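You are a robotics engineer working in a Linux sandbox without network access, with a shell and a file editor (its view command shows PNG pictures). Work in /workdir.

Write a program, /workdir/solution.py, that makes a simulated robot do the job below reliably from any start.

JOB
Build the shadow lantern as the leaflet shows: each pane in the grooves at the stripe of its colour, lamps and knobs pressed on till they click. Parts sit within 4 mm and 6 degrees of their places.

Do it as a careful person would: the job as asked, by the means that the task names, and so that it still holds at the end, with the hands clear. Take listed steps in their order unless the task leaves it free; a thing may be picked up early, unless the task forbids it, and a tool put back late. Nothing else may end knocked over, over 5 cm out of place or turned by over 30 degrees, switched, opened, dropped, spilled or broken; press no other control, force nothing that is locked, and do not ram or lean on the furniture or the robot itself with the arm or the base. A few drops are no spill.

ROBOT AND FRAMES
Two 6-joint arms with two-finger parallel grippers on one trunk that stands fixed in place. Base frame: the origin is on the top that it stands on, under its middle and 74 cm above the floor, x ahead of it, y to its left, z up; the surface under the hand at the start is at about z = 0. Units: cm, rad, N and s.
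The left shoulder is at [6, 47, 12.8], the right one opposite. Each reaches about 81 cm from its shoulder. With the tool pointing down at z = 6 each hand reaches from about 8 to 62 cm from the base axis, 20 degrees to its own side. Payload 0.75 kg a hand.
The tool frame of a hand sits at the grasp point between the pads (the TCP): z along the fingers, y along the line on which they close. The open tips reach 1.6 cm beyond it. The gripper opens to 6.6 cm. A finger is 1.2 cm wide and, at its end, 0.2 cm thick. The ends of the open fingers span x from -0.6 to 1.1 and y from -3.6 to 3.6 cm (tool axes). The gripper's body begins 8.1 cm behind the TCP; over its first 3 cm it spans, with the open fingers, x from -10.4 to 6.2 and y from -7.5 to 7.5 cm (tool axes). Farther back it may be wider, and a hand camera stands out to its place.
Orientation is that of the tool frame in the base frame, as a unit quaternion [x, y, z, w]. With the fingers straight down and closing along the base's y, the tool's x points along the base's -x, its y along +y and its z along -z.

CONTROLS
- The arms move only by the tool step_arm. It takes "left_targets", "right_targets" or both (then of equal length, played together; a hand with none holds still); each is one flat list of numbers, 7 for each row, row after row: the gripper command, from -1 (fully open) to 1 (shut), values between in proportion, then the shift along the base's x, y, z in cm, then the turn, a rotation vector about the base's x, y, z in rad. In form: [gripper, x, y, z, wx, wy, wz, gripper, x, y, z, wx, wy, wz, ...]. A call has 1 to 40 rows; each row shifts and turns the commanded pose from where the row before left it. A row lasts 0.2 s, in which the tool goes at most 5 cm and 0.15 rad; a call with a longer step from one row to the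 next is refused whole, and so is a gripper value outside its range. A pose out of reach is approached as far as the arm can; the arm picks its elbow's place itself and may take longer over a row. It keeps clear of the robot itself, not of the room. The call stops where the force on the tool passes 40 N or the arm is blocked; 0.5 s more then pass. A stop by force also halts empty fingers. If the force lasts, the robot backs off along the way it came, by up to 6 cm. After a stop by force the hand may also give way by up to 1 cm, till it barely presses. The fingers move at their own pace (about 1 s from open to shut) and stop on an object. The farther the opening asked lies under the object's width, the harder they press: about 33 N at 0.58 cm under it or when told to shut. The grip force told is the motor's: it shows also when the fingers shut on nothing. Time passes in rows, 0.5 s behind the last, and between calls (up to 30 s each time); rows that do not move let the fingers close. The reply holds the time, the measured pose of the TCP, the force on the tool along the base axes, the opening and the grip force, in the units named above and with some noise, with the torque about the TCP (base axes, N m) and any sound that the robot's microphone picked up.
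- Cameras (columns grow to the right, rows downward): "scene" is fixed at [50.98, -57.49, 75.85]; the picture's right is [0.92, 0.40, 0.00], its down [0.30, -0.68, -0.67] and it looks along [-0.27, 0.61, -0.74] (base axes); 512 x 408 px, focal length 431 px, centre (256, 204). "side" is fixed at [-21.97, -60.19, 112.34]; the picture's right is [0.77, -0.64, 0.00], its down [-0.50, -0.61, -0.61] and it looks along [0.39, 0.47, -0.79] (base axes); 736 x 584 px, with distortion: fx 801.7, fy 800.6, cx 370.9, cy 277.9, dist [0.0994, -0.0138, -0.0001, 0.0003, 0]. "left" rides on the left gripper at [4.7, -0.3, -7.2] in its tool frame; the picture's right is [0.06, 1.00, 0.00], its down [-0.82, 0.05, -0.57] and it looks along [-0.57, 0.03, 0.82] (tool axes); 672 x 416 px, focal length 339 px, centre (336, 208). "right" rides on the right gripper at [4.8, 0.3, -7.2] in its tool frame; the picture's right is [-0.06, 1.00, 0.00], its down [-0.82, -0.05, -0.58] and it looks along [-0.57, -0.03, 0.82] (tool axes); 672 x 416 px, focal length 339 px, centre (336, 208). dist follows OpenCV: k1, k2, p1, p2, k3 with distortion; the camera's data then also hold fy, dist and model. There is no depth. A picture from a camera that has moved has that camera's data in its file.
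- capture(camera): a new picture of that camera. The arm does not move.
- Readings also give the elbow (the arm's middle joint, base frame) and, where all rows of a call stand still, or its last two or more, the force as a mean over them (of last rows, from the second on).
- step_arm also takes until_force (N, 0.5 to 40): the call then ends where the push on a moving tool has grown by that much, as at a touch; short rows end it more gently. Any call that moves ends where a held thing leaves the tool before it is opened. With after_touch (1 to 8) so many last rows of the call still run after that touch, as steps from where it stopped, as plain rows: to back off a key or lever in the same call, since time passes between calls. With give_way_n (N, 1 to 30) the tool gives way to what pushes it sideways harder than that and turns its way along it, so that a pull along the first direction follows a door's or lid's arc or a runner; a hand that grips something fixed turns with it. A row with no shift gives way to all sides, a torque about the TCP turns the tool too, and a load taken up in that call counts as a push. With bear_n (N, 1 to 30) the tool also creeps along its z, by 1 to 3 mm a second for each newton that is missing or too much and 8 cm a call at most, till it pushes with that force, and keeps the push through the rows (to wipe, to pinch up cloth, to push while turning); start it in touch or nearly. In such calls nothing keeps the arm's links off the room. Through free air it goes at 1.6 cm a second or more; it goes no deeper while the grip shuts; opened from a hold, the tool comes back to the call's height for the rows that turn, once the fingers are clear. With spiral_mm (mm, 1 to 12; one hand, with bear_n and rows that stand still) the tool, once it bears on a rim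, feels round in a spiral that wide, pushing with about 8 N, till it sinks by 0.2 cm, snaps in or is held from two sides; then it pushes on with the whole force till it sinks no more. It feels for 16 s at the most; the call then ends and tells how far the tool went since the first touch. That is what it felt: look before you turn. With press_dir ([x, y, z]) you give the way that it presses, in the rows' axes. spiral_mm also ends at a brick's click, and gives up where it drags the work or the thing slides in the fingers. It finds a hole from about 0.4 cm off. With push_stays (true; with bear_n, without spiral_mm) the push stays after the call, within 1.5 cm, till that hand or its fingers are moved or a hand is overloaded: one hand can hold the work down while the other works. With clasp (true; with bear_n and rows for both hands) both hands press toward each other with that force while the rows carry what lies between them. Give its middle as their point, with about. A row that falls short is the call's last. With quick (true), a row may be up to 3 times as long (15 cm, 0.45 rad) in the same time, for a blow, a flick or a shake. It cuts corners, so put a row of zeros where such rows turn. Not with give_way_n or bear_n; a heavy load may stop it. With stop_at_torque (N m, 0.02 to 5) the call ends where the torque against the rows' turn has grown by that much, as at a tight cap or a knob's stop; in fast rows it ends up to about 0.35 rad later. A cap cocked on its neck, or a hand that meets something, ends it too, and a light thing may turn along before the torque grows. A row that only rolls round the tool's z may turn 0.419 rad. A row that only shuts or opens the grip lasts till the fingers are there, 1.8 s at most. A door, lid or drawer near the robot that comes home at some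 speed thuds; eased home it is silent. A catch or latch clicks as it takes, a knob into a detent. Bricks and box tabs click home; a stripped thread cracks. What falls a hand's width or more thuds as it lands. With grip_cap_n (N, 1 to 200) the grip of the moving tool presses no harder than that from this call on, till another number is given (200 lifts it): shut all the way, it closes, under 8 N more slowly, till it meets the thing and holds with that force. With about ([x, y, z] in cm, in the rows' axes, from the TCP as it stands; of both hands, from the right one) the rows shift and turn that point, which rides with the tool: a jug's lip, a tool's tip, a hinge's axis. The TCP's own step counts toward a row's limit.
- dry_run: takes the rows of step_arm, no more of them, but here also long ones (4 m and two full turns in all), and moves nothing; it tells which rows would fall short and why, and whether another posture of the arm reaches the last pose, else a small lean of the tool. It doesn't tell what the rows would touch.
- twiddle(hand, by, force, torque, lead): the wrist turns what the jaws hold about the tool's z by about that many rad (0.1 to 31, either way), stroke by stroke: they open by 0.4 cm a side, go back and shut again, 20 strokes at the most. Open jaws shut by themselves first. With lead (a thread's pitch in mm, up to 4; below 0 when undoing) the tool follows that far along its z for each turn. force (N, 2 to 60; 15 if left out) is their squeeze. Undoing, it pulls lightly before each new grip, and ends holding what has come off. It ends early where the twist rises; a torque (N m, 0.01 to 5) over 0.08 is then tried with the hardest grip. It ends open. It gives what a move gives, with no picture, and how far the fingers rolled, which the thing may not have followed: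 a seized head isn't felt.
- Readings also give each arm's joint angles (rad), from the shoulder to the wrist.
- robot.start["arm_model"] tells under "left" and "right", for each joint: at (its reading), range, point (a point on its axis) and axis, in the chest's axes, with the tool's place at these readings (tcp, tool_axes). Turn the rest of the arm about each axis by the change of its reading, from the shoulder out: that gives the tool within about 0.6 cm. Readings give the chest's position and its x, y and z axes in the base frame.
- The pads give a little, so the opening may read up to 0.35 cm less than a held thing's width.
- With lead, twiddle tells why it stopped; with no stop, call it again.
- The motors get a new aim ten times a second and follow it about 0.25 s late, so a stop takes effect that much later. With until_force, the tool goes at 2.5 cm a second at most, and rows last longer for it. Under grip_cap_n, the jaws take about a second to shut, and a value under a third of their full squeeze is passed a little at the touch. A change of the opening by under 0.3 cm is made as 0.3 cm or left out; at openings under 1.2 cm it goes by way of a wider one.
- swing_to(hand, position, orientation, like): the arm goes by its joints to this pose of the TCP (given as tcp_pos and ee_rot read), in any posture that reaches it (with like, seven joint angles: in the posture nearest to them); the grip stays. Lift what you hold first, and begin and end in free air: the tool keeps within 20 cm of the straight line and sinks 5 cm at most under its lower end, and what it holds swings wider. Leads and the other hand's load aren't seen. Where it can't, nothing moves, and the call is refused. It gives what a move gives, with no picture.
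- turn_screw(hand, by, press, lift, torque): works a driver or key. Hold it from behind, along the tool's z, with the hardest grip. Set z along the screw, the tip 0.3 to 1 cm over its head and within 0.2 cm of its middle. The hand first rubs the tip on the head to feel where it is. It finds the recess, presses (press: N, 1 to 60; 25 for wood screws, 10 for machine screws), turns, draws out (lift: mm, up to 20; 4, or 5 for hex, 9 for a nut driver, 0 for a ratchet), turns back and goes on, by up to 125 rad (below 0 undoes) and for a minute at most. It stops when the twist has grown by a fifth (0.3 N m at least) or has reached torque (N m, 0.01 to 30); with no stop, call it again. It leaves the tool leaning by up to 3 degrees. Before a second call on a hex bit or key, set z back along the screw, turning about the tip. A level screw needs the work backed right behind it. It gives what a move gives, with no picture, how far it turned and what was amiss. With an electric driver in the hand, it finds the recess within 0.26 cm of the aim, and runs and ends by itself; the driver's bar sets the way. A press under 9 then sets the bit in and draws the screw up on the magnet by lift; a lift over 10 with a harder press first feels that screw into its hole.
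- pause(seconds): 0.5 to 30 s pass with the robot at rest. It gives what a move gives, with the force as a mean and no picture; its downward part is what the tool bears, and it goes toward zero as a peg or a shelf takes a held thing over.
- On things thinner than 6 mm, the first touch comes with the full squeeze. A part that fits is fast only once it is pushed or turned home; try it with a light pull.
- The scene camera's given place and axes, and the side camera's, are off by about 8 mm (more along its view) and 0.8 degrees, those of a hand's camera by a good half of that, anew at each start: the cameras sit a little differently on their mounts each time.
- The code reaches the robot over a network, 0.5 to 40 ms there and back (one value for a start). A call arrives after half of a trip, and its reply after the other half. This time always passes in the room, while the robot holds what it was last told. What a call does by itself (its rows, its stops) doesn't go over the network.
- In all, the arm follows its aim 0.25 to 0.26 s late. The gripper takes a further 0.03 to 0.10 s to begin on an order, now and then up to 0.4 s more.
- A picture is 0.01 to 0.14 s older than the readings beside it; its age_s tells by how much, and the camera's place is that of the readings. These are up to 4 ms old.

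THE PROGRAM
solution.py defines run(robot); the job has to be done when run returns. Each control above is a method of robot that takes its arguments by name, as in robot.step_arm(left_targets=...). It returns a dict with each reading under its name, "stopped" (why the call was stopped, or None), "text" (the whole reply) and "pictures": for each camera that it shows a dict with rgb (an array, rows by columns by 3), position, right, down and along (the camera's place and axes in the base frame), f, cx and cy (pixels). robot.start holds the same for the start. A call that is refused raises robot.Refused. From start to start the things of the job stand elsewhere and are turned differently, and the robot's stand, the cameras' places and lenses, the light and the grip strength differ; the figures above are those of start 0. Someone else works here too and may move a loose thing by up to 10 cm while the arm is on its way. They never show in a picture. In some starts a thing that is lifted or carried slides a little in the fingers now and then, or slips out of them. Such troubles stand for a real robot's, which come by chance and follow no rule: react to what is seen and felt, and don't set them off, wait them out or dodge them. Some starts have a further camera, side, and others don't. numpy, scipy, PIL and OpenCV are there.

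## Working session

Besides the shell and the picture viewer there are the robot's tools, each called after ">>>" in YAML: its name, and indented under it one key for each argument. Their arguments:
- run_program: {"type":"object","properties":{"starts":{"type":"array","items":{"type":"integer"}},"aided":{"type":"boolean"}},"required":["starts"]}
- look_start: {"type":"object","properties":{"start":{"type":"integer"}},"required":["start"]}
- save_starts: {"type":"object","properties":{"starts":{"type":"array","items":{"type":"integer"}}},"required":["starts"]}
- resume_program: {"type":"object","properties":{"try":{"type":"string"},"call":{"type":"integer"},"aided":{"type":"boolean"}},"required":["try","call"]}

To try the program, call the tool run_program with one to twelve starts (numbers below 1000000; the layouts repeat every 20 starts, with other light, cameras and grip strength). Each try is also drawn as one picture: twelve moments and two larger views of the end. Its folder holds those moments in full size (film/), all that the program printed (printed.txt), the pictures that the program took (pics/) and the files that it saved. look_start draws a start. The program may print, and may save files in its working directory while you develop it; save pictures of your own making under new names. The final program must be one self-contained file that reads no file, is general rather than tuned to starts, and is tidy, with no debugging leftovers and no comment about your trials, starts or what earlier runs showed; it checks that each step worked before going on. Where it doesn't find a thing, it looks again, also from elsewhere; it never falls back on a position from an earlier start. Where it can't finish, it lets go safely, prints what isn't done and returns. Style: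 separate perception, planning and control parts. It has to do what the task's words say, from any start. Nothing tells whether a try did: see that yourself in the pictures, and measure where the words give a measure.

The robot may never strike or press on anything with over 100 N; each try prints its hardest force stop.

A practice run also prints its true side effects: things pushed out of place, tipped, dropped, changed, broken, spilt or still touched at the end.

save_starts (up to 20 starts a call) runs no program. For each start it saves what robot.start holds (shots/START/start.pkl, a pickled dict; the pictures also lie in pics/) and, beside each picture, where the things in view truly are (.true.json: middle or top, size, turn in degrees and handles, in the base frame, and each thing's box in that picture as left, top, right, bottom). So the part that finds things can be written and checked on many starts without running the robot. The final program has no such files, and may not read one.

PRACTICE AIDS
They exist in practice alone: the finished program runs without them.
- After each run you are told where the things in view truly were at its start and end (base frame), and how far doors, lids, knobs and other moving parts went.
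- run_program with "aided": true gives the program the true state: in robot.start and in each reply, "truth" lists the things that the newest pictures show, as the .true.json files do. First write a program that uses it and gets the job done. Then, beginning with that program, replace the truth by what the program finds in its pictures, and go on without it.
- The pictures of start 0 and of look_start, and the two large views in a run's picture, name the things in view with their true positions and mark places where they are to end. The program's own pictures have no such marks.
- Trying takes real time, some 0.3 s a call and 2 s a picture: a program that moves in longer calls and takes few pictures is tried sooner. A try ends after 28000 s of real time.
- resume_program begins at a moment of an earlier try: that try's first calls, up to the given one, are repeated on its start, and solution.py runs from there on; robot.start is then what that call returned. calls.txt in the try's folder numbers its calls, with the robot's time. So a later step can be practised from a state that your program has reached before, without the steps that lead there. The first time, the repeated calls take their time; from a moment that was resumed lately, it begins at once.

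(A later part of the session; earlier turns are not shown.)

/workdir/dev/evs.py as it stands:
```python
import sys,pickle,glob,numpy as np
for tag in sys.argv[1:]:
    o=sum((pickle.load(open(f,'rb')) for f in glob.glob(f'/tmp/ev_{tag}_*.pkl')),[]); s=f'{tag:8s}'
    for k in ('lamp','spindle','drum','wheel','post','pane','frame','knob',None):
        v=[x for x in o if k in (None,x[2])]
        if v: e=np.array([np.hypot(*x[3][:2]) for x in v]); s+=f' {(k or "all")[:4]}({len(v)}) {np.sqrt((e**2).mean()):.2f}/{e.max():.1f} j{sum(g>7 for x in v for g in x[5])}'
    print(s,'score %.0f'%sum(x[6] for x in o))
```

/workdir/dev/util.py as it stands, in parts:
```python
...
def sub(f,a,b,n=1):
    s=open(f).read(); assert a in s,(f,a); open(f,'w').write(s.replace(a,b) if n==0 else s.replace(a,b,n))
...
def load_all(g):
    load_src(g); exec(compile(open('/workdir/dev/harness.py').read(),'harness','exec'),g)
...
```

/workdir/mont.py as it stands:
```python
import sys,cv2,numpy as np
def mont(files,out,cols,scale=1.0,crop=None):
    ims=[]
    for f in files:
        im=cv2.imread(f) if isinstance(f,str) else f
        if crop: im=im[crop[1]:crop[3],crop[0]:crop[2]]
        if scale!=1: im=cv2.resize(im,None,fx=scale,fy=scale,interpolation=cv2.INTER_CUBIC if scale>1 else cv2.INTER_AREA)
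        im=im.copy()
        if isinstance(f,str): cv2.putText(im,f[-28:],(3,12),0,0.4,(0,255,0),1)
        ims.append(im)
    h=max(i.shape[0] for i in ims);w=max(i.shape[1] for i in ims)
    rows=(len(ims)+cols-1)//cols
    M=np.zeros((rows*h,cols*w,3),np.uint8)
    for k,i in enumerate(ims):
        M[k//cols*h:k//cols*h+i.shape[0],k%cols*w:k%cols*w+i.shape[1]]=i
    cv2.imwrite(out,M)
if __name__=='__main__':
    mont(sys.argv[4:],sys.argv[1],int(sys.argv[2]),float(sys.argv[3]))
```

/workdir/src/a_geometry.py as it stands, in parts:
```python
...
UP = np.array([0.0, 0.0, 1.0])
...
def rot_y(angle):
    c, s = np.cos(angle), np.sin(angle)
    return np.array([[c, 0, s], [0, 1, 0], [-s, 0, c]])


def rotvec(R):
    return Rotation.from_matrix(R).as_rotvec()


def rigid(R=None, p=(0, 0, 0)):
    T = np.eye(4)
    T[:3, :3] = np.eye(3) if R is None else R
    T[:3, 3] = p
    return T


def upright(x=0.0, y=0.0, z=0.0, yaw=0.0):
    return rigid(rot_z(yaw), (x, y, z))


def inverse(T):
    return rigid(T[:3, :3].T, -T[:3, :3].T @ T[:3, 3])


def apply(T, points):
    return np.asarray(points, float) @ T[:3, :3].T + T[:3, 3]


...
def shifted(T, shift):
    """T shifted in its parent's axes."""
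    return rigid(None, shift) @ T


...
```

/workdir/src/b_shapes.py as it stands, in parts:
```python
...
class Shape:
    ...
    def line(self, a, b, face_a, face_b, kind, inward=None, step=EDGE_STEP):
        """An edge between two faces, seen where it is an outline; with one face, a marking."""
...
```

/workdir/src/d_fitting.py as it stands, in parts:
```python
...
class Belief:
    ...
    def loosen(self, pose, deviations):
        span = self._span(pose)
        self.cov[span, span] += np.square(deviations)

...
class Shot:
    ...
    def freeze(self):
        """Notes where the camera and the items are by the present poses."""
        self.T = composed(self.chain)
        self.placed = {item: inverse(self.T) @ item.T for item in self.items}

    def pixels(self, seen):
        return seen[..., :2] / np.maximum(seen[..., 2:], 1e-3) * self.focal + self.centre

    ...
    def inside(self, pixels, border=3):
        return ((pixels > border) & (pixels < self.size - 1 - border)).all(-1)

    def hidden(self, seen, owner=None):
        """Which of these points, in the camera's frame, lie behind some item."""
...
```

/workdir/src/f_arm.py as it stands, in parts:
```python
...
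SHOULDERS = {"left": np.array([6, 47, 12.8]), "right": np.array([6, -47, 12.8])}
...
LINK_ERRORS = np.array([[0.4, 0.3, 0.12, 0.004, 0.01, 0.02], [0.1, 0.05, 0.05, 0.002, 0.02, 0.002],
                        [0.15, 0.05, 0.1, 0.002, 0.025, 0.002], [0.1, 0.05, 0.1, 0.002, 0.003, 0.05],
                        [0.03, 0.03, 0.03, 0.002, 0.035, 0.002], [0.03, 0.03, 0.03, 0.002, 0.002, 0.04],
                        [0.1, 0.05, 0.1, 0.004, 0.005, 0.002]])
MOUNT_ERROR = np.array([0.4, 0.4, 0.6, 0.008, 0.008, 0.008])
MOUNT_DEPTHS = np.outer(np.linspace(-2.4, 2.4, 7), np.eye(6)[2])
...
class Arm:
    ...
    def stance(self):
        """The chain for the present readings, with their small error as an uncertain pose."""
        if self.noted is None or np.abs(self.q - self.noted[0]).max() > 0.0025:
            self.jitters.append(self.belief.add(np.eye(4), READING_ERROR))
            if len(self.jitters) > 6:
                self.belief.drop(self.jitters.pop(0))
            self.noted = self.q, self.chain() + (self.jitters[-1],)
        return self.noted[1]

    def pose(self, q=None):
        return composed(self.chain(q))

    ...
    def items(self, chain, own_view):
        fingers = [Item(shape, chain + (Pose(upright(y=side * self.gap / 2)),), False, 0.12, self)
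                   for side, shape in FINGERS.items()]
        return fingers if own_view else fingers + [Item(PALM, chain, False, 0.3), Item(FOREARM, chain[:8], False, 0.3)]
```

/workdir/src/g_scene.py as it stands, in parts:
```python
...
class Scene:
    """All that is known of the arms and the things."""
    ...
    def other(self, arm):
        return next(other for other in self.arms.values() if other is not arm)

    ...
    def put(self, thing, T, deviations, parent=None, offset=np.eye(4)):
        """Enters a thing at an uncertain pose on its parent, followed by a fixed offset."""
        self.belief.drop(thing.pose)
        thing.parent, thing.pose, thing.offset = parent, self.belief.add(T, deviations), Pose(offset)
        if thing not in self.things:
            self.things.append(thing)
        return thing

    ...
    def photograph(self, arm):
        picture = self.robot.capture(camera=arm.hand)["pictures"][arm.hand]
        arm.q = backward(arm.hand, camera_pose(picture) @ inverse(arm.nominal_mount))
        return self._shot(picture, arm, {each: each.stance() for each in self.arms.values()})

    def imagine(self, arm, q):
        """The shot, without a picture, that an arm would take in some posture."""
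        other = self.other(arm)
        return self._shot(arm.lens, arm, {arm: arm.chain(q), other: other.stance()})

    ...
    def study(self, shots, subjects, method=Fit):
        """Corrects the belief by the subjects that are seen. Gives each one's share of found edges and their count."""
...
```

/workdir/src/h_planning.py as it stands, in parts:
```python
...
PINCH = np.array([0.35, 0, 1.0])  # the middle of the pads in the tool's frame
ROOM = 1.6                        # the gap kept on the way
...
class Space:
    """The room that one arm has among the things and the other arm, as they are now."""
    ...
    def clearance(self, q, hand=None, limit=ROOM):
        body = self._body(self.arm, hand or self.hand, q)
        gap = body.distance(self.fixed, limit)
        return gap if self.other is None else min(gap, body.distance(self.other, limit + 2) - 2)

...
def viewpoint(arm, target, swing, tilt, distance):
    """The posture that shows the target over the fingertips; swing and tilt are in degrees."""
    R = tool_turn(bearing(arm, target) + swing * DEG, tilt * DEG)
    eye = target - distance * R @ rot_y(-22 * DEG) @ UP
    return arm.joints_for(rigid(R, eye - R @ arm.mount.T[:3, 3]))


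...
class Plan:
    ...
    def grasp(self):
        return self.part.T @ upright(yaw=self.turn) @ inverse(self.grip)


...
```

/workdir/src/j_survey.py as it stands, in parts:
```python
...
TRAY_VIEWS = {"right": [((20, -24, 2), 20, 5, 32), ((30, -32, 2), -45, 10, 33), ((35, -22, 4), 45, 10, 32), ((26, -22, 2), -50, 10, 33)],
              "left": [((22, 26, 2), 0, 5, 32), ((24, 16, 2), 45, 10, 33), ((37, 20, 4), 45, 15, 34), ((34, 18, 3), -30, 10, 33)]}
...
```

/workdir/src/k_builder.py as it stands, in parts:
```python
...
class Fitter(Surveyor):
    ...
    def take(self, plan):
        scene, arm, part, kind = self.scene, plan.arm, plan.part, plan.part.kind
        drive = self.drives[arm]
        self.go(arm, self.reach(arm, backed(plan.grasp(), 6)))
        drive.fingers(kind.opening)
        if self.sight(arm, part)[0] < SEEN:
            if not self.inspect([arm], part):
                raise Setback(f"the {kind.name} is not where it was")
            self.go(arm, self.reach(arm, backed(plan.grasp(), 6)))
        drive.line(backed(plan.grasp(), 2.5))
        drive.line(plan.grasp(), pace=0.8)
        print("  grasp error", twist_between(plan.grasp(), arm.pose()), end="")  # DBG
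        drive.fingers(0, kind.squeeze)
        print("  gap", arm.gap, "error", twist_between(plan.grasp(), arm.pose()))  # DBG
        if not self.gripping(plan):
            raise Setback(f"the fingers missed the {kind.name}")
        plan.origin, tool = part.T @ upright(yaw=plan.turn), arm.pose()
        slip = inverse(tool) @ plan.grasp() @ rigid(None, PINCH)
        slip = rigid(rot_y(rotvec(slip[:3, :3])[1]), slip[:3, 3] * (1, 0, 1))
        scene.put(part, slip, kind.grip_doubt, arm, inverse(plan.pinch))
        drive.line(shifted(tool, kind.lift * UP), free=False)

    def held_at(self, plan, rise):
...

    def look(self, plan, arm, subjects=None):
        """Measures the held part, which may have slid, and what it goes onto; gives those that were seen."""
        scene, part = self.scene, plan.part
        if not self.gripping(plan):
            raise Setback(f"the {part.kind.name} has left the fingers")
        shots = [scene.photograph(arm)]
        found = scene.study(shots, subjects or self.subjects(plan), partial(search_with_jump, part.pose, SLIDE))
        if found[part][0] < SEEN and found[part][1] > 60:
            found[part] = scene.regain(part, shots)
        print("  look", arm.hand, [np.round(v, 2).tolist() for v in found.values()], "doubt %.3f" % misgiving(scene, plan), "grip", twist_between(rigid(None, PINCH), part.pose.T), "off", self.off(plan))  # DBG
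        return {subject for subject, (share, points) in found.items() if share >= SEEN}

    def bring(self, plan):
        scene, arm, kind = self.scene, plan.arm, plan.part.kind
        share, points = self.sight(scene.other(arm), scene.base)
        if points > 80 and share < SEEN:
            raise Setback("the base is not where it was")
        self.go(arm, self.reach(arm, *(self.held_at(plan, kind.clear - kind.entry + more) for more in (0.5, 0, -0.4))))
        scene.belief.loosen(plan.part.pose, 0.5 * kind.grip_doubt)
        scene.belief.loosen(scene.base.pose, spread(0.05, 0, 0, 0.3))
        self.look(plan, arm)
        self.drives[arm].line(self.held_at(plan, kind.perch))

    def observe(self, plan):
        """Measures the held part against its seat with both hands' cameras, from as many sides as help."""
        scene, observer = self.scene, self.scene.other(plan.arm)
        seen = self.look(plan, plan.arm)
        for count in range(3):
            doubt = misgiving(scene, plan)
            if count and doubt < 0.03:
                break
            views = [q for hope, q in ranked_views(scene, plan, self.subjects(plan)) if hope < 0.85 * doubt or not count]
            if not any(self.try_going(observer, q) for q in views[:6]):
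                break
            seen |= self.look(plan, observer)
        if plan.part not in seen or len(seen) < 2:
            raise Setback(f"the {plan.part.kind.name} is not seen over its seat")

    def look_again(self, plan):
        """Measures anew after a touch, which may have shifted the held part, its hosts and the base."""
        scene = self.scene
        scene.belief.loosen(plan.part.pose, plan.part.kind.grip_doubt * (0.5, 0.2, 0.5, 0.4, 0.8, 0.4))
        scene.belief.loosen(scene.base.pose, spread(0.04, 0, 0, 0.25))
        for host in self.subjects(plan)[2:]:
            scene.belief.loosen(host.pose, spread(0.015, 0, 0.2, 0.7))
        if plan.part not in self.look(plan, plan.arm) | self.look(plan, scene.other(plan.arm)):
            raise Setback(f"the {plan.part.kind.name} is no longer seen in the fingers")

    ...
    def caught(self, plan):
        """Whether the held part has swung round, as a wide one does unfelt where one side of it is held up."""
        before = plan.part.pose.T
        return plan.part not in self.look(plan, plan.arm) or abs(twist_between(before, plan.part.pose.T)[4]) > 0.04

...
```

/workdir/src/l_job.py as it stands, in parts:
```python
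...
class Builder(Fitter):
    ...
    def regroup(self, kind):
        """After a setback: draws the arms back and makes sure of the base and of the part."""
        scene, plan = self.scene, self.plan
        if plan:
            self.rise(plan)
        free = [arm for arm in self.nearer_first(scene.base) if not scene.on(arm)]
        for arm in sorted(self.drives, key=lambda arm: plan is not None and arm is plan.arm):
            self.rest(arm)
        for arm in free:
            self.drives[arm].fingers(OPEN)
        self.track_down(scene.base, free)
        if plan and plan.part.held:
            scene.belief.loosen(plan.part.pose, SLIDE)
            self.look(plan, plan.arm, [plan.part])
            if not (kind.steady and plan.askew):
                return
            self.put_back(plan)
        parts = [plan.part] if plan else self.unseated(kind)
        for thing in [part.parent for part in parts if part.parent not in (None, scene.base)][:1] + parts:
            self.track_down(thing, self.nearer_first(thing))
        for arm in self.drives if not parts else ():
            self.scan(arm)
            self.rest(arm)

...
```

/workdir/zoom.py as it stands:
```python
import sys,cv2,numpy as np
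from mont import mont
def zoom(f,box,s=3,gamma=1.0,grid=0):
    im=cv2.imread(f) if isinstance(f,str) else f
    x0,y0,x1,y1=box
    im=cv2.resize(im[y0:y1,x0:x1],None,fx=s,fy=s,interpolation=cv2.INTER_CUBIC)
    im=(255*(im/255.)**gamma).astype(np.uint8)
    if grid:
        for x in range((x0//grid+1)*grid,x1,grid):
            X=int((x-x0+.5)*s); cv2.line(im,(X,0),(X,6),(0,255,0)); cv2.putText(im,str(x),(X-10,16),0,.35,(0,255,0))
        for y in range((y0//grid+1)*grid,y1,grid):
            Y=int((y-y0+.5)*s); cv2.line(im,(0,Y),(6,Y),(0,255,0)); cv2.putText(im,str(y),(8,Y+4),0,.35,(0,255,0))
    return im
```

```bash
cd /workdir; cp -r src src_old3; cat > /tmp/p1.py <<'EOF'
from util import *
K='src/k_builder.py'
sub(K,'''        plan.origin, tool = part.T @ upright(yaw=plan.turn), arm.pose()
        slip = inverse(tool) @ plan.grasp() @ rigid(None, PINCH)
        slip = rigid(rot_y(rotvec(slip[:3, :3])[1]), slip[:3, 3] * (1, 0, 1))
        scene.put(part, slip, kind.grip_doubt, arm, inverse(plan.pinch))
        drive.line(shifted(tool, kind.lift * UP), free=False)
''','''        self.grasped(plan)
        drive.line(shifted(arm.pose(), kind.lift * UP), free=False)

    def grasped(self, plan):
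        """Enters the part as held: the pads centre it, and along them it stays as it was."""
        plan.origin = plan.part.T @ upright(yaw=plan.turn)
        slip = inverse(plan.arm.pose()) @ plan.grasp() @ rigid(None, PINCH)
        slip = rigid(rot_y(rotvec(slip[:3, :3])[1]), slip[:3, 3] * (1, 0, 1))
        self.scene.put(plan.part, slip, plan.part.kind.grip_doubt, plan.arm, inverse(plan.pinch))
''')
sub(K,"scene, arm, part, kind = self.scene, plan.arm, plan.part, plan.part.kind\n        drive","arm, part, kind = plan.arm, plan.part, plan.part.kind\n        drive")
sub(K,"def look(self, plan, arm, subjects=None):","def look(self, plan, arms, subjects=None):")
sub(K,"shots = [scene.photograph(arm)]\n        found = scene.study(shots, subjects or","shots = [scene.photograph(arm) for arm in arms]\n        found = scene.study(shots, subjects or")
sub(K,'print("  look", arm.hand,','print("  look", *[arm.hand for arm in arms],')
sub(K,"        self.look(plan, arm)\n","        self.look(plan, [arm])\n")
sub(K,"seen = self.look(plan, plan.arm)","seen = self.look(plan, [plan.arm])")
sub(K,"seen |= self.look(plan, observer)","seen |= self.look(plan, [observer])")
sub(K,"self.look(plan, plan.arm) | self.look(plan, scene.other(plan.arm))","self.look(plan, self.drives)")
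sub(K,"plan.part not in self.look(plan, plan.arm) or","plan.part not in self.look(plan, self.drives) or")
sub('src/l_job.py',"self.look(plan, plan.arm, [plan.part])","self.look(plan, [plan.arm], [plan.part])")
EOF
export PYTHONPATH=dev; python3 /tmp/p1.py; export OMP_NUM_THREADS=1 OPENBLAS_NUM_THREADS=1
time (python3 dev/ev.py a_1 "pass" all 030_start402 030_start407 030_start413 & python3 dev/ev.py a_2 "pass" all 030_start418 030_start410 030_start414; wait); python3 dev/evs.py a
```

```text
a        score 0Traceback (most recent call last):
  File "/tmp/p1.py", line 1, in <module>
    from util import *
  File "/workdir/dev/util.py", line 2, in <module>
    import numpy as np, cv2
ModuleNotFoundError: No module named 'cv2'
Traceback (most recent call last):
  File "/workdir/dev/ev.py", line 2, in <module>
    from util import *; load_all(globals())
    ^^^^^^^^^^^^^^^^^^
  File "/workdir/dev/util.py", line 2, in <module>
    import numpy as np, cv2
ModuleNotFoundError: No module named 'cv2'
Traceback (most recent call last):
  File "/workdir/dev/ev.py", line 2, in <module>
    from util import *; load_all(globals())
    ^^^^^^^^^^^^^^^^^^
  File "/workdir/dev/util.py", line 2, in <module>
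    import numpy as np, cv2
ModuleNotFoundError: No module named 'cv2'

real	0m0.087s
user	0m0.157s
sys	0m0.012s
```

```bash
cd /workdir; echo $PYTHONPATH; cat > dev/p <<'EOF'
#!/bin/bash
cd /workdir; export OMP_NUM_THREADS=1 OPENBLAS_NUM_THREADS=1 PYTHONPATH=$PYTHONPATH:/workdir/dev; exec python3 "$@"
EOF
chmod +x dev/p; dev/p /tmp/p1.py
time (dev/p dev/ev.py a_1 "pass" all 030_start402 030_start407 030_start413 & dev/p dev/ev.py a_2 "pass" all 030_start418 030_start410 030_start414; wait); dev/p dev/evs.py a
```

```text
a        lamp(6) 1.32/2.3 j1 spin(6) 1.42/2.4 j5 drum(6) 0.80/1.2 j5 whee(6) 1.28/2.0 j9 post(24) 0.94/1.6 j15 pane(24) 0.70/1.8 j15 fram(6) 1.01/1.6 j10 knob(6) 0.92/1.3 j0 all(84) 0.98/2.4 j60 score 98156
real	1m14.711s
user	2m21.674s
sys	0m0.600s
```

```bash
cd /workdir; cat > /tmp/p2.py <<'EOF'
from util import *
F='src/f_arm.py'
sub(F,'''        if self.noted is None or np.abs(self.q - self.noted[0]).max() > 0.0025:
''','''        travel = np.abs(self.q - self.noted[0]).max() if self.noted else 0
        if not self.noted or travel > 0.0025:
            for error, deviations in zip(self.errors, LINK_ERRORS):
                self.belief.loosen(error, WANDER * np.sqrt(travel) * deviations)
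''')
sub(F,'MOUNT_ERROR =','WANDER = 0.0  # the share of these errors that is new after a travel of one radian\nMOUNT_ERROR =')
EOF
dev/p /tmp/p2.py
cat > dev/evv.sh <<'EOF'
#!/bin/bash
# evv.sh TAG patch [kinds]
dev/p dev/ev.py $1_1 "$2" ${3:-all} 030_start402 030_start407 030_start413 & dev/p dev/ev.py $1_2 "$2" ${3:-all} 030_start418 030_start410 030_start414; wait; dev/p dev/evs.py $1
EOF
chmod +x dev/evv.sh; for w in 04 08 15 30; do dev/evv.sh w$w "WANDER=0.$w"; done
```

```text
w04      lamp(6) 1.32/2.3 j1 spin(6) 1.43/2.5 j3 drum(6) 0.73/1.2 j4 whee(6) 1.22/2.0 j7 post(24) 1.05/1.9 j9 pane(24) 0.68/1.6 j7 fram(6) 1.34/2.0 j9 knob(6) 0.94/1.3 j0 all(84) 1.03/2.5 j40 score 98364
w08      lamp(6) 1.32/2.3 j1 spin(6) 1.29/2.1 j0 drum(6) 0.71/1.2 j3 whee(6) 1.17/1.6 j9 post(24) 1.05/2.0 j7 pane(24) 0.68/1.4 j5 fram(6) 1.32/2.1 j6 knob(6) 0.92/1.3 j1 all(84) 1.00/2.3 j32 score 99056
w15      lamp(6) 1.36/2.3 j0 spin(6) 1.21/2.0 j0 drum(6) 0.76/1.2 j4 whee(6) 1.56/3.0 j9 post(24) 1.07/2.1 j9 pane(24) 0.70/1.2 j3 fram(6) 1.27/2.3 j2 knob(6) 1.11/2.1 j0 all(84) 1.06/3.0 j27 score 99100
w30      lamp(6) 1.24/2.1 j0 spin(6) 1.11/1.9 j0 drum(6) 0.83/1.2 j0 whee(6) 1.34/2.3 j6 post(24) 1.09/2.1 j8 pane(24) 0.73/1.1 j5 fram(6) 1.30/2.4 j2 knob(6) 0.87/1.2 j0 all(84) 1.02/2.4 j21 score 99279
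```

```bash
cd /workdir; cat > /tmp/q.py <<'EOF'
import sys,pickle,glob,numpy as np,re
np.set_printoptions(precision=1,suppress=True,linewidth=200)
o=sum((pickle.load(open(f,'rb')) for f in glob.glob(f'/tmp/ev_{sys.argv[1]}_*.pkl')),[])
for x in o:
    if max(x[5])>7 or np.hypot(*x[3][:2])>float(sys.argv[2]):
        print(x[0],x[1],x[2],x[3],np.array(x[5]))
        if len(sys.argv)>3 and x[2] in sys.argv[3]: print('\n'.join(re.sub(r' +',' ',l)[:170] for l in x[8].split('\n') if 'look' in l))
EOF
dev/p /tmp/q.py w30 1.7 wheel,post
```

```text
030_start418 127 spindle [ 1.3 -1.3  0.4] [ 0.7  1.5  1.  -0.1 -1.3]
030_start418 286 post [ 1.2 -1.7 -0.3] [ 2.4 -1.1 -1.3]
 jump 192.4 194.8 look left [[0.95, 156.0], [0.98, 49.0]] doubt 0.751 grip [-0.178 0.006 0.082 -0.008 0.014 0.009] off [ 4.1 -1.3 14.9 22.2 -12.3 3.9]
 jump 194.8 193.7 look left [[0.94, 156.0], [1.0, 48.0]] doubt 0.197 grip [-0.186 0.006 0.092 -0.008 0.016 0.009] off [-2.6 0.2 5.8 0.7 8.8 -5.9]
 jump 509.8 508.5 look right [[1.0, 212.0], [0.89, 336.0]] doubt 0.055 grip [-0.179 0.006 0.08 -0.009 0.012 0.007] off [-1.5 0.2 8.3 -8.5 10.4 -4.6]
030_start418 332 post [ 1.5 -0.5 -1.3] [ 2.9  0.1 14.1  1.9]
 jump 276.5 279.4 look left [[0.82, 195.0], [1.0, 131.0]] doubt 0.056 grip [-0.225 0.002 0.232 -0.029 0.015 0.011] off [ 3.9 -0.9 15.5 22.3 -22.5 1.2]
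 jump 295.7 295.8 look left [[0.77, 195.0], [1.0, 145.0]] doubt 0.039 grip [-0.23 0.002 0.237 -0.028 0.015 0.014] off [-0.1 -0.8 12.7 -7.6 2.1 -6.8]
 jump 451.2 465.3 look right [[0.9, 187.0], [0.93, 320.0]] doubt 0.076 grip [-0.098 0.005 0.29 -0.028 0.003 0.013] off [ 0.6 -1. 12. -19.5 0.1 -6.4]
 jump 250.4 252.3 look right [[0.92, 134.0], [0.98, 132.0]] doubt 0.046 grip [-0.094 -0.001 0.247 -0.026 0.005 0.012] off [ 0.1 -0.7 12.5 -18.3 1.8 -5.5]
030_start418 432 pane [ 1.  -0.6  1.1] [0.4 0.2 1.7 7.7 3.8]
030_start410 173 wheel [-1.8 -1.4  0.8] [ 2.9  6.2 -2.   4.1]
 jump 198.1 201.0 look right [[0.83, 102.0], [1.0, 119.0], [0.0, 0.0]] doubt 0.155 grip [ 0.083 0.004 0.188 -0.013 0.021 0. ] off [ 4.2 6.3 2.9 -28.9 19.5 -2.7]
 jump 201.1 207.3 look right [[0.86, 103.0], [1.0, 114.0], [0.0, 0.0]] doubt 0.139 grip [ 0.082 0.004 0.175 -0.017 0.027 0. ] off [-0.9 3.5 12.7 43.7 12. -1.6]
 jump 90.5 88.5 look left [[0.63, 47.0], [0.84, 57.0], [1.0, 14.0]] doubt 0.098 grip [ 0.083 0.004 0.17 -0.016 0.028 -0. ] off [-2.1 2. 13.5 41.1 11.1 -1.8]
 jump 133.7 137.8 look left [[0.96, 50.0], [0.76, 102.0], [1.0, 11.0]] doubt 0.057 grip [ 0.084 0.004 0.169 -0.016 0.027 -0. ] off [-2.8 2.4 14.3 42.4 3.2 -1.4]
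030_start410 270 post [-0.   0.2  1.3] [-1.7 -0.1 15.6]
 jump 279.7 278.0 look left [[0.83, 190.0], [1.0, 127.0]] doubt 0.084 grip [-0.064 0.002 0.175 0.018 0.027 0.003] off [ -2.4 0.9 18.9 33. 18.1 -12.1]
 jump 289.5 289.4 look left [[0.84, 189.0], [1.0, 131.0]] doubt 0.064 grip [-0.079 0.001 0.201 0.019 0.028 0.006] off [ 0.3 0.6 8.1 6.6 3.7 -7.1]
 jump 259.2 274.8 look right [[0.85, 126.0], [0.99, 170.0]] doubt 0.064 grip [-0.165 0.003 0.049 0.019 0.005 0.007] off [ 0.1 -2.6 11.1 -17.7 3.5 -9.6]
030_start410 519 frame [ 0.2 -1.5  1.1] [ 1.4 -2.3 -0.9 30.9 38. ]
030_start414 210 post [-0.8 -1.3  0.1] [-2.1 -5.1 -0.4  6.1  7.4]
 jump 194.5 192.4 look left [[0.93, 162.0], [1.0, 46.0]] doubt 0.150 grip [-0.197 0.005 0.193 -0.007 0.008 0.002] off [ 4.5 0.1 13.4 14.4 -4.3 1.8]
 jump 199.8 194.7 look left [[0.97, 162.0], [1.0, 42.0]] doubt 0.140 grip [-0.207 0.005 0.207 -0.007 0.009 0.002] off [-1.2 1. -0.2 15.3 10.9 2.7]
 jump 629.6 629.2 look right [[0.98, 243.0], [0.89, 445.0]] doubt 0.033 grip [-0.186 0.006 0.176 -0.008 0.003 0. ] off [-1.5 1.2 3.9 2.2 3.4 7.5]
 jump 347.6 353.7 look right [[0.86, 116.0], [0.99, 256.0]] doubt 0.047 grip [-0.187 0.006 0.178 -0.008 0.004 0. ] off [-1.3 1.7 4.2 0.5 7.2 6.1]
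 jump 595.2 602.6 look right [[0.98, 247.0], [0.94, 386.0]] doubt 0.065 grip [-0.218 0.007 0.13 -0.012 0.008 -0.005] off [-1.2 2.3 5.8 4.8 3.1 14.5]
030_start414 539 frame [ 1.5 -2.   0.9] [ -3.7   0.4  -0.4  -0.5 -93.    1.7]
030_start402 177 wheel [-1.2 -0.6  0.6] [ 3.3  7.1 18.8 -1.1]
 jump 283.8 287.1 look right [[0.83, 103.0], [1.0, 202.0], [0.0, 0.0]] doubt 0.108 grip [-0.191 0.024 0.065 -0.01 0.003 -0. ] off [ 2.9 4.8 4.4 -8.5 22.2 -4.8]
 jump 282.4 289.5 look right [[0.9, 104.0], [1.0, 197.0], [0.0, 0.0]] doubt 0.090 grip [-0.158 0.006 -0.053 -0.013 0.045 -0. ] off [ 2.8 -0.9 11.3 -26.8 9.8 2.8]
 jump 144.6 163.4 look left [[0.9, 65.0], [0.96, 99.0], [1.0, 11.0]] doubt 0.211 grip [-0.081 0.005 -0.108 -0.012 0.002 0. ] off [ 1. -0.9 12.5 9.1 3. 0.8]
 jump 120.1 119.0 look left [[0.89, 36.0], [0.92, 86.0], [1.0, 11.0]] doubt 0.061 grip [ 0.042 0.006 -0.117 -0.01 -0.002 0. ] off [ 0.6 -2.4 13.6 15.1 -0.8 0.7]
030_start402 216 post [ 0.  -0.7  0.5] [-0.6 -3.   1.8  1.5  8.9]
 jump 116.2 115.6 look left [[0.93, 126.0], [0.0, 0.0]] doubt 1.038 grip [ 0.014 0.005 0.173 -0.003 0.008 0.003] off [-0.3 2.4 13.3 22.9 9.4 8.6]
 jump 119.6 116.6 look left [[0.95, 126.0], [0.0, 0.0]] doubt 1.048 grip [ 0.002 0.007 0.192 -0.003 0.011 0.003] off [-2.4 -0.5 3.8 13.5 10.3 -7.1]
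 jump 620.9 622.7 look right [[0.97, 247.0], [0.86, 446.0]] doubt 0.092 grip [ 0.008 0.007 0.182 -0.004 0.007 0.002] off [-2. -1.6 3.1 3.7 3.7 3.2]
 jump 464.5 466.0 look right [[0.97, 218.0], [0.96, 266.0]] doubt 0.049 grip [ 0.01 0.007 0.18 -0.003 0.006 0.002] off [-1.2 -0.9 4.6 0.3 7. 4.4]
 jump 618.7 627.6 look right [[0.98, 245.0], [0.9, 434.0]] doubt 0.054 grip [-0.077 -0. 0.052 -0.003 0.003 0.001] off [-1.2 -1.7 7.4 -5.8 7. 6.1]
030_start402 571 pane [0.  0.7 1. ] [3.2 1.1 2.9 3.7 8.2]
030_start407 175 wheel [0.8 0.6 0.3] [-1.9  7.6 13.8 -3.1]
 jump 250.5 248.6 look right [[0.76, 103.0], [1.0, 177.0], [0.0, 0.0]] doubt 0.112 grip [-0.112 -0. 0.12 -0.01 0.017 -0. ] off [ 1.5 2.4 7.4 -32.6 18.8 -3. ]
 jump 257.6 265.2 look right [[0.88, 105.0], [1.0, 174.0], [0.0, 0.0]] doubt 0.101 grip [-0.109 -0. 0.075 -0.015 0.052 -0. ] off [ 1.6 -0.6 8.1 -2.7 1.9 3. ]
 jump 136.9 150.7 look left [[0.92, 61.0], [0.88, 101.0], [1.0, 8.0]] doubt 0.187 grip [-0.091 0.001 0.125 -0.014 -0.007 0. ] off [ 1.6 0.7 8. 53.1 5.2 3.6]
 jump 74.0 70.9 look left [[0.88, 59.0], [0.83, 18.0], [0.8, 10.0]] doubt 0.074 grip [-0.146 -0.001 0.101 -0.013 -0.004 0. ] off [ 1.6 1.1 8.5 51.5 4.6 3.4]
030_start407 207 post [ 0.1 -0.6  0.4] [ 4.  -4.4 10.4  1.3 13. ]
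 jump 130.2 134.2 look left [[0.91, 146.0], [0.0, 0.0]] doubt 0.943 grip [-0.359 0.012 0.252 0.005 0.021 0.001] off [ 2.8 -0. 9.5 33.8 16.1 8.5]
 jump 133.8 129.4 look left [[0.92, 146.0], [0.0, 0.0]] doubt 0.980 grip [-0.354 0.012 0.245 0.005 0.023 0.001] off [-0.5 2. 8.8 4.4 4.4 -6. ]
 jump 593.2 603.6 look right [[0.88, 245.0], [0.91, 425.0]] doubt 0.105 grip [-0.322 0.012 0.238 0.004 -0.001 0. ] off [ -1.2 -0.5 9.8 -18.6 -0.9 -2.9]
 jump 455.1 456.4 look right [[0.98, 221.0], [0.95, 253.0]] doubt 0.047 grip [-0.318 0.012 0.246 0.004 -0.001 0. ] off [ -0.1 0.2 11.1 -19. -3.2 -1.7]
 jump 519.8 532.8 look right [[0.87, 244.0], [0.93, 347.0]] doubt 0.054 grip [-0.407 0.01 0.096 0.003 -0.002 -0. ] off [ 0.4 -0.1 14.3 -22.1 -5.4 -0.9]
030_start407 337 pane [ 0.  -0.4  0.1] [33.1 -1.8  2.8  4.8  4.8]
030_start413 81 lamp [ 0.9 -1.8 -1.3] [ 1.   0.2 -3.9]
030_start413 177 wheel [ 0.3 -0.1  0.9] [11.6  1.5 16.3]
 jump 259.3 270.9 look right [[0.93, 104.0], [1.0, 175.0], [0.0, 0.0]] doubt 0.110 grip [-0.124 -0.002 0.07 -0.003 0.03 -0. ] off [ 1.3 6. 6.9 -7.4 33.8 -3.3]
 jump 266.5 268.0 look right [[0.96, 104.0], [0.98, 170.0], [0.0, 0.0]] doubt 0.094 grip [-0.124 -0.002 0.07 -0.005 0.03 0. ] off [ 1.3 0.9 12.3 9.4 -3.7 1.9]
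 jump 128.8 145.1 look left [[0.94, 53.0], [0.89, 94.0], [1.0, 12.0]] doubt 0.132 grip [-0.111 -0.002 0.025 -0.005 -0.007 0. ] off [ 1.2 0.8 13.3 11.3 -40.4 3. ]
030_start413 210 post [ 0.9 -0.9 -0.6] [ 0.9 -0.6  3.2 11.4  7.8]
 jump 147.8 148.7 look left [[0.93, 161.0], [0.0, 0.0]] doubt 0.912 grip [-0.185 0.012 0.168 0. 0.013 -0.001] off [ 0.4 1.5 16.9 24.8 7.6 2.2]
 jump 174.2 173.6 look left [[0.93, 160.0], [1.0, 26.0]] doubt 0.237 grip [-0.208 0.013 0.196 0.001 0.018 -0.001] off [-0.6 0.5 3.5 10.3 3.5 3. ]
 jump 603.8 607.0 look right [[0.99, 241.0], [0.91, 408.0]] doubt 0.051 grip [-0.192 0.014 0.175 -0.001 0.011 -0.003] off [ -0.5 -0.2 5.3 1.5 -13. 13.7]
 jump 388.0 399.4 look right [[0.99, 216.0], [0.94, 202.0]] doubt 0.092 grip [ 0.013 0.026 0.001 -0.003 -0.009 -0.001] off [ 0.3 -0.4 7.7 -25.1 -14.2 8.6]
 jump 621.7 629.5 look right [[0.99, 247.0], [0.92, 422.0]] doubt 0.062 grip [-0.163 0.022 0.182 -0.004 0.012 -0.004] off [ 0.9 -0.2 8.3 -5.2 -13.6 13.4]
030_start413 591 pane [-0.1  1.   0.2] [-0.1  0.3  0.   7.8  0.1 72.6]
```

```bash
cd /workdir; ls shots | tr '\n' ' '; ls shots/300 shots/300/pics; cat > /tmp/q.py <<'EOF'
from util import *
for s in range(300,320):
    T={}
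    for f in glob.glob(f'shots/{s}/pics/*.true.json'):
        j=json.load(open(f)); 
        for t in (j if isinstance(j,list) else j.get('things',j.get('truth'))): T[(t['name'],tuple(np.round(t['centre'][:2])))]=t
    g=lambda n:[t['centre'][:2] for k,t in T.items() if n in k[0]]
    mx=lambda n:max([c[0] for c in g(n)] or [0])
    print(s,'post',mx('post'),'pane',mx('pane'),'spin',mx('spindle'),'base',g('base'),'knob',g('knob'),'frame',g('frame'),'drum',mx('drum'),'wheel',mx('wheel'),'lamp',mx('lamp'), g('leaflet'))
print(sorted({k[0] for k in T}))
EOF
dev/p /tmp/q.py; grep -h "^    knob" runs/030_start4{02,16,17,19}/out.txt
```

```text
0 1 10 11 12 13 14 15 16 17 18 19 2 3 300 301 302 303 304 305 306 307 308 309 310 311 312 313 314 315 316 317 318 319 4 5 6 7 8 9 shots/300:
pics
start.pkl

shots/300/pics:
000_left.json
000_left.png
000_left.true.json
000_right.json
000_right.png
000_right.true.json
000_scene.json
000_scene.png
000_scene.true.json
000_side.json
000_side.png
000_side.true.json
300 post 39.5 pane 39.9 spin 37.0 base [[31.1, -4.4]] knob [[18.5, 26.0]] frame [[24.5, 12.8]] drum 28.0 wheel 19.0 lamp 18.0 []
301 post 39.5 pane 39.9 spin 37.0 base [[19.8, -4.7]] knob [[18.5, 26.0]] frame [[24.5, 12.8]] drum 28.0 wheel 19.0 lamp 18.0 []
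302 post 39.5 pane 39.9 spin 37.0 base [[25.2, -3.9]] knob [[18.5, 26.0]] frame [[24.5, 12.8]] drum 28.0 wheel 19.0 lamp 18.0 []
303 post 44.5 pane 44.8 spin 41.7 base [[36.1, -0.7]] knob [[23.5, 31.0]] frame [[29.5, 17.8]] drum 32.7 wheel 23.7 lamp 22.9 []
304 post 39.5 pane 39.9 spin 37.0 base [[19.1, -6.3]] knob [[18.5, 26.0]] frame [[24.5, 12.8]] drum 28.0 wheel 19.0 lamp 18.0 []
305 post 39.5 pane 39.8 spin 37.1 base [[20.4, -4.8]] knob [[18.5, 26.0]] frame [[24.5, 12.8]] drum 28.1 wheel 19.1 lamp 17.9 []
306 post 44.5 pane 44.9 spin 42.0 base [[30.9, -5.6]] knob [[23.5, 26.0]] frame [[29.5, 12.8]] drum 33.0 wheel 24.0 lamp 23.0 []
307 post 39.5 pane 39.9 spin 37.0 base [[25.9, -4.1]] knob [[18.5, 26.0]] frame [[24.5, 12.8]] drum 28.0 wheel 19.0 lamp 18.0 []
308 post 44.5 pane 44.9 spin 42.0 base [[30.6, 0.2]] knob [[23.5, 31.0]] frame [[29.5, 17.8]] drum 33.0 wheel 24.0 lamp 23.0 []
309 post 44.5 pane 44.9 spin 42.0 base [[24.5, -5.0]] knob [[23.5, 26.0]] frame [[29.5, 12.8]] drum 33.0 wheel 24.0 lamp 23.0 []
310 post 39.5 pane 39.9 spin 37.0 base [[27.0, -5.2]] knob [[18.5, 26.0]] frame [[24.5, 12.8]] drum 28.0 wheel 19.0 lamp 18.0 []
311 post 39.4 pane 39.5 spin 36.3 base [[22.1, -0.6]] knob [[18.4, 31.4]] frame [[23.8, 18.0]] drum 27.3 wheel 18.3 lamp 17.7 []
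312 post 39.7 pane 39.9 spin 37.0 base [[28.1, -4.3]] knob [[18.7, 26.2]] frame [[24.6, 13.0]] drum 28.0 wheel 19.0 lamp 18.0 []
313 post 39.5 pane 39.9 spin 37.0 base [[21.0, -5.5]] knob [[18.5, 26.0]] frame [[24.5, 12.8]] drum 28.0 wheel 19.0 lamp 18.0 []
314 post 44.5 pane 44.9 spin 42.2 base [[25.2, -1.2]] knob [[23.5, 31.0]] frame [[29.5, 17.8]] drum 33.2 wheel 24.2 lamp 23.0 []
315 post 39.5 pane 39.9 spin 37.0 base [[19.3, -4.8]] knob [[18.5, 26.0]] frame [[24.5, 12.8]] drum 28.0 wheel 19.0 lamp 18.0 []
316 post 34.5 pane 34.7 spin 32.1 base [[22.3, -0.4]] knob [[13.5, 31.0]] frame [[19.5, 17.8]] drum 23.1 wheel 14.0 lamp 12.8 []
317 post 34.5 pane 34.4 spin 31.4 base [[16.1, 0.5]] knob [[13.5, 31.0]] frame [[19.5, 17.8]] drum 22.4 wheel 13.4 lamp 12.5 []
318 post 39.5 pane 39.8 spin 36.5 base [[22.9, -5.7]] knob [[18.5, 26.0]] frame [[24.5, 12.8]] drum 27.5 wheel 18.5 lamp 18.0 []
319 post 39.5 pane 39.2 spin 36.9 base [[31.0, -0.2]] knob [[18.5, 31.0]] frame [[24.5, 17.8]] drum 27.9 wheel 18.8 lamp 17.3 []
['bamboo spindle', 'gold knob', 'lantern base', 'lantern post', 'lantern top frame', 'little lamp', 'picture drum', 'red lantern pane', 'vane wheel', 'yellow lantern pane']
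    knob [24.7 21.7] 0.85 0.88 91
    knob [18.7 21.7] 0.82 0.94 81
    knob [18.7 26.2] 0.82 0.9 88
    knob [24.7 26.2] 0.81 0.79 77
    knob [13.3 26.8] 0.77 0.91 79
    knob [19.3 27.1] 0.74 0.83 70
    knob [19.3 31.6] 0.61 0.87 30
    knob [45.7 -0.5] 0.53 0.87 41
    knob [44.5  2.8] 0.55 0.55 134
    knob [44.5  2.8] 0.55 0.55 139
    knob [47.3 -0.3] 0.53 0.53 131
    knob [46.7  0.6] 0.49 0.45 135
    knob [49.4 -0.6] 0.49 0.59 120
    knob [47.3  0. ] 0.54 0.64 130
    knob [20.5 27.1] 0.77 0.87 61
    knob [14.5 27.1] 0.76 0.88 65
    knob [20.5 31.6] 0.62 1.0 28
    knob [46.6 -2. ] 0.6 0.79 48
    knob [46.8 -0.5] 0.55 0.6 134
    knob [46.5 -0.2] 0.55 0.57 146
    knob [18.7 27.1] 0.79 0.9 87
    knob [24.7 26.8] 0.77 0.92 65
    knob [24.7 31.3] 0.61 0.96 27
    knob [50.8  0.4] 0.61 0.63 47
```

```bash
cd /workdir; cat > dev/cov.py <<'EOF'
from util import *; load_all(globals())
import itertools
class R: start=pickle.load(open('shots/300/start.pkl','rb'))
sc=Scene(R)
def cover(hand,view,P):
    arm=sc.arms[hand]; target,swing,tilt,dist=view; out=-np.sign(SHOULDERS[hand][1])
    q=viewpoint(arm,np.array(target,float),out*swing,tilt,dist)
    if q is None or Space(sc,arm,alone=True).clearance(q)<ROOM: return None
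    shot=sc.imagine(arm,q); shot.items=[i for i in shot.bodies if i.owner is arm]; shot.freeze()
    seen=apply(inverse(shot.T),P); return shot.inside(shot.pixels(seen),22)&~shot.hidden(seen)&(seen[:,2]>3)&(np.linalg.norm(seen,axis=1)<45)
def show(hand,views):
    xs=np.arange(48,5,-3.); ys=np.arange(44,-4,-2.) if hand=='left' else np.arange(-6,-52,-2.)
    P=np.array([(x,y,1.5) for x in xs for y in ys]); C=[cover(hand,v,P) for v in views]
    print([c is not None for c in C]); n=sum(c.astype(int) for c in C if c is not None).reshape(len(xs),-1)
    print('   ',' '.join('%3d'%y for y in ys))
    for x,r in zip(xs,n): print('%3d'%x,' '.join('%3s'%(k or '.') for k in r))
if __name__=='__main__':
    for h in ('left','right'): show(h,TRAY_VIEWS[h])
EOF
dev/p dev/cov.py
```

```text
[True, True, True, True]
     44  42  40  38  36  34  32  30  28  26  24  22  20  18  16  14  12  10   8   6   4   2   0  -2
 48   .   .   .   .   .   .   .   1   2   2   2   2   3   3   3   3   3   3   1   1   .   .   .   .
 45   1   2   1   .   .   .   .   1   2   2   2   2   3   3   3   3   3   3   3   1   1   .   .   .
 42   2   2   2   2   1   .   .   .   2   2   3   3   4   3   3   3   3   3   2   1   1   1   .   .
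 39   2   2   2   2   1   1   1   .   2   3   3   4   4   4   4   3   3   2   2   1   .   .   .   .
 36   2   2   2   2   2   1   1   1   3   3   3   4   4   4   4   4   3   2   2   .   .   .   1   .
 33   2   2   2   2   2   2   1   2   3   3   3   4   4   4   4   4   4   4   3   1   1   1   1   .
 30   1   1   2   2   2   2   2   2   3   3   4   4   4   4   4   4   4   4   4   2   2   2   2   1
 27   .   .   1   1   1   1   1   1   1   3   4   4   4   4   4   4   4   4   4   2   2   2   2   1
 24   .   .   .   1   1   1   1   1   1   2   3   3   3   3   2   2   3   3   3   3   2   2   2   1
 21   .   .   .   .   1   1   1   1   1   2   3   3   3   3   3   2   2   2   2   2   1   1   2   1
 18   .   .   .   .   .   1   1   1   1   3   3   3   3   3   3   2   1   1   1   1   1   1   1   .
 15   .   .   .   .   .   .   .   1   1   3   3   3   3   2   2   2   1   1   1   1   1   1   .   .
 12   .   .   .   .   .   .   .   .   1   2   3   3   3   2   .   .   1   1   1   1   1   .   .   .
  9   .   .   .   .   .   .   .   .   1   2   2   3   3   1   1   1   .   .   1   1   .   .   .   .
  6   .   .   .   .   .   .   .   .   1   1   1   2   2   1   1   1   1   1   .   .   .   .   .   .
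[True, True, True, True]
     -6  -8 -10 -12 -14 -16 -18 -20 -22 -24 -26 -28 -30 -32 -34 -36 -38 -40 -42 -44 -46 -48 -50
 48   .   .   1   1   1   1   .   .   1   1   2   2   2   2   .   .   .   .   .   .   .   .   .
 45   .   1   1   1   1   1   1   1   2   2   3   3   3   2   2   1   1   1   .   .   .   .   .
 42   .   1   1   1   2   2   2   2   3   3   4   4   4   3   2   2   2   1   1   1   1   .   .
 39   2   3   3   3   2   2   2   2   2   3   4   4   4   3   3   3   2   1   1   1   1   1   1
 36   2   2   4   4   4   3   2   2   2   3   4   4   4   3   3   3   1   1   1   1   1   .   .
 33   2   3   3   4   4   4   4   4   3   3   4   4   4   3   3   2   1   1   1   1   .   .   .
 30   1   3   3   4   4   4   4   4   4   4   4   4   3   3   2   1   1   1   1   1   1   1   .
 27   3   2   3   4   4   4   4   4   4   4   4   4   3   3   2   2   2   2   2   2   2   2   2
 24   2   3   3   3   2   2   2   3   4   4   4   4   3   3   3   2   2   2   2   2   2   2   2
 21   2   2   2   2   2   2   2   3   3   3   3   3   2   3   2   2   2   2   2   2   2   2   1
 18   2   2   2   2   2   2   3   3   3   3   3   3   2   2   1   1   1   1   2   2   2   1   1
 15   1   1   1   1   1   1   2   2   2   2   2   1   1   .   .   .   .   .   .   .   .   .   .
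 12   1   1   1   1   1   2   2   2   2   2   2   1   1   .   .   .   .   .   .   .   .   .   .
  9   1   1   .   .   .   1   1   1   2   2   1   1   1   .   .   .   .   .   .   .   .   .   .
  6   .   .   .   .   .   .   .   1   1   1   1   1   .   .   .   .   .   .   .   .   .   .   .
```

```bash
cd /workdir; cat > /tmp/q.py <<'EOF'
from cov import *
for hand,ys in (('left',np.arange(4,39,2.)),('right',np.arange(-40,-11,2.))):
    P=np.array([(x,y,1.5) for x in np.arange(9,46,2.) for y in ys]); views=list(TRAY_VIEWS[hand]); n=sum(cover(hand,v,P).astype(int) for v in views)
    s=1 if hand=='left' else -1
    cand=[((x,s*y,2),sw,t,d) for x in (12,15,18,22,27,33) for y in (18,24,28,32,35) for sw in (-60,-30,0,30,60,90) for t in (0,10) for d in (32,35)]
    C=[(v,cover(hand,v,P)) for v in cand]; C=[c for c in C if c[1] is not None]; print(len(C))
    val=lambda n:(np.minimum(n,2)+(n>0)+.2*(n>2)).sum()/len(n)
    print(val(n))
    for k in range(2):
        C.sort(key=lambda c:-val(n+c[1])); print([(c[0],round(val(n+c[1]),2)) for c in C[:5]]); n=n+C[0][1]; views.append(C[0][0])
    show(hand,views)
EOF
dev/p /tmp/q.py
```

```text
717
2.4157894736842107
[(((15, 32, 2), 30, 0, 32), np.float64(2.82)), (((18, 35, 2), 60, 0, 32), np.float64(2.81)), (((18, 28, 2), 30, 0, 32), np.float64(2.81)), (((18, 28, 2), 30, 0, 35), np.float64(2.81)), (((18, 24, 2), -60, 0, 35), np.float64(2.8))]
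[(((27, 18, 2), 90, 0, 32), np.float64(3.02)), (((22, 18, 2), 90, 0, 32), np.float64(3.02)), (((22, 18, 2), 90, 0, 35), np.float64(3.01)), (((22, 18, 2), 90, 10, 32), np.float64(3.01)), (((18, 24, 2), -60, 0, 35), np.float64(3.01))]
[True, True, True, True, True, True]
     44  42  40  38  36  34  32  30  28  26  24  22  20  18  16  14  12  10   8   6   4   2   0  -2
 48   .   .   .   .   .   .   .   1   2   2   2   2   3   3   3   3   3   3   1   2   1   1   1   .
 45   1   2   1   .   .   1   1   2   2   2   2   2   3   3   3   3   3   3   4   2   2   1   1   1
 42   2   2   2   3   2   1   1   1   2   2   3   3   4   3   3   3   4   4   3   2   2   2   1   1
 39   2   3   3   3   2   2   2   1   2   3   3   4   4   4   5   4   4   3   3   2   1   1   1   1
 36   2   3   3   3   3   2   2   2   3   3   3   4   5   5   5   5   4   3   3   1   1   .   1   .
 33   2   3   3   3   3   3   2   2   3   3   4   5   5   5   6   5   5   5   3   1   1   1   1   .
 30   1   1   3   3   3   3   3   2   3   4   5   5   6   6   6   5   5   5   5   3   2   2   2   1
 27   .   .   2   2   2   2   2   2   2   5   6   6   6   6   6   6   5   5   5   3   3   3   3   1
 24   .   .   1   2   2   3   3   3   3   4   5   5   5   5   4   4   5   4   4   4   3   3   3   2
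 21   .   .   1   2   3   3   3   3   3   4   5   5   5   5   5   4   4   3   3   3   2   2   3   2
 18   .   .   2   2   2   3   3   3   2   4   4   5   5   5   5   4   3   2   2   2   2   2   2   1
 15   .   .   2   2   2   2   2   2   2   4   4   5   5   4   4   4   3   2   2   2   2   2   1   .
 12   .   .   2   2   2   2   1   1   2   3   4   5   5   4   2   2   3   2   2   2   2   .   .   .
  9   .   .   1   2   2   1   1   1   2   3   3   4   5   3   3   3   2   1   2   1   .   .   .   .
  6   .   .   .   1   1   1   1   1   2   2   2   3   4   3   3   3   3   1   .   .   .   .   .   .
629
2.6617543859649118
[(((15, -32, 2), 30, 0, 32), np.float64(3.01)), (((18, -32, 2), 30, 0, 32), np.float64(3.01)), (((15, -35, 2), 30, 0, 32), np.float64(2.99)), (((18, -32, 2), 30, 10, 32), np.float64(2.99)), (((12, -32, 2), 0, 0, 32), np.float64(2.98))]
[(((33, -32, 2), 60, 0, 32), np.float64(3.13)), (((33, -35, 2), 60, 0, 32), np.float64(3.13)), (((18, -28, 2), 60, 0, 32), np.float64(3.13)), (((33, -32, 2), 60, 10, 32), np.float64(3.13)), (((18, -32, 2), 30, 0, 32), np.float64(3.12))]
[True, True, True, True, True, True]
     -6  -8 -10 -12 -14 -16 -18 -20 -22 -24 -26 -28 -30 -32 -34 -36 -38 -40 -42 -44 -46 -48 -50
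 48   .   .   1   1   1   2   1   1   1   1   2   2   2   3   1   1   1   1   .   .   .   .   .
 45   .   1   1   1   2   2   2   2   3   3   4   3   4   4   4   2   2   2   .   .   .   .   .
 42   .   1   1   2   3   3   3   3   4   4   5   5   6   5   4   4   4   2   1   1   1   .   .
 39   2   3   3   4   3   3   3   3   3   4   5   5   6   5   5   5   4   3   2   1   1   1   1
 36   2   2   4   5   5   4   3   3   3   4   5   5   6   5   5   5   3   3   2   1   1   .   .
 33   2   3   3   5   5   5   5   5   4   4   5   5   5   5   5   4   3   3   2   1   .   .   .
 30   1   3   3   5   5   6   6   6   5   5   5   5   4   5   4   3   3   3   1   1   1   1   .
 27   3   2   3   5   6   6   6   6   6   6   6   5   4   5   4   4   4   4   2   2   2   2   2
 24   2   3   3   5   4   4   4   5   6   6   6   6   5   5   5   4   4   4   2   2   2   2   2
 21   2   2   2   3   4   4   4   5   5   4   4   4   3   5   4   4   4   3   2   2   2   2   1
 18   2   2   2   3   3   4   4   4   4   4   4   4   3   4   3   3   3   2   2   2   2   1   1
 15   1   1   1   2   2   2   3   3   3   3   3   2   3   2   2   2   2   1   .   .   .   .   .
 12   1   1   1   2   2   3   3   3   3   3   3   2   3   2   2   2   2   1   .   .   .   .   .
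  9   1   1   .   1   1   2   2   2   3   3   2   3   3   2   2   2   2   1   .   .   .   .   .
  6   .   .   .   1   1   1   1   2   2   2   2   3   2   2   1   1   1   1   .   .   .   .   .
```

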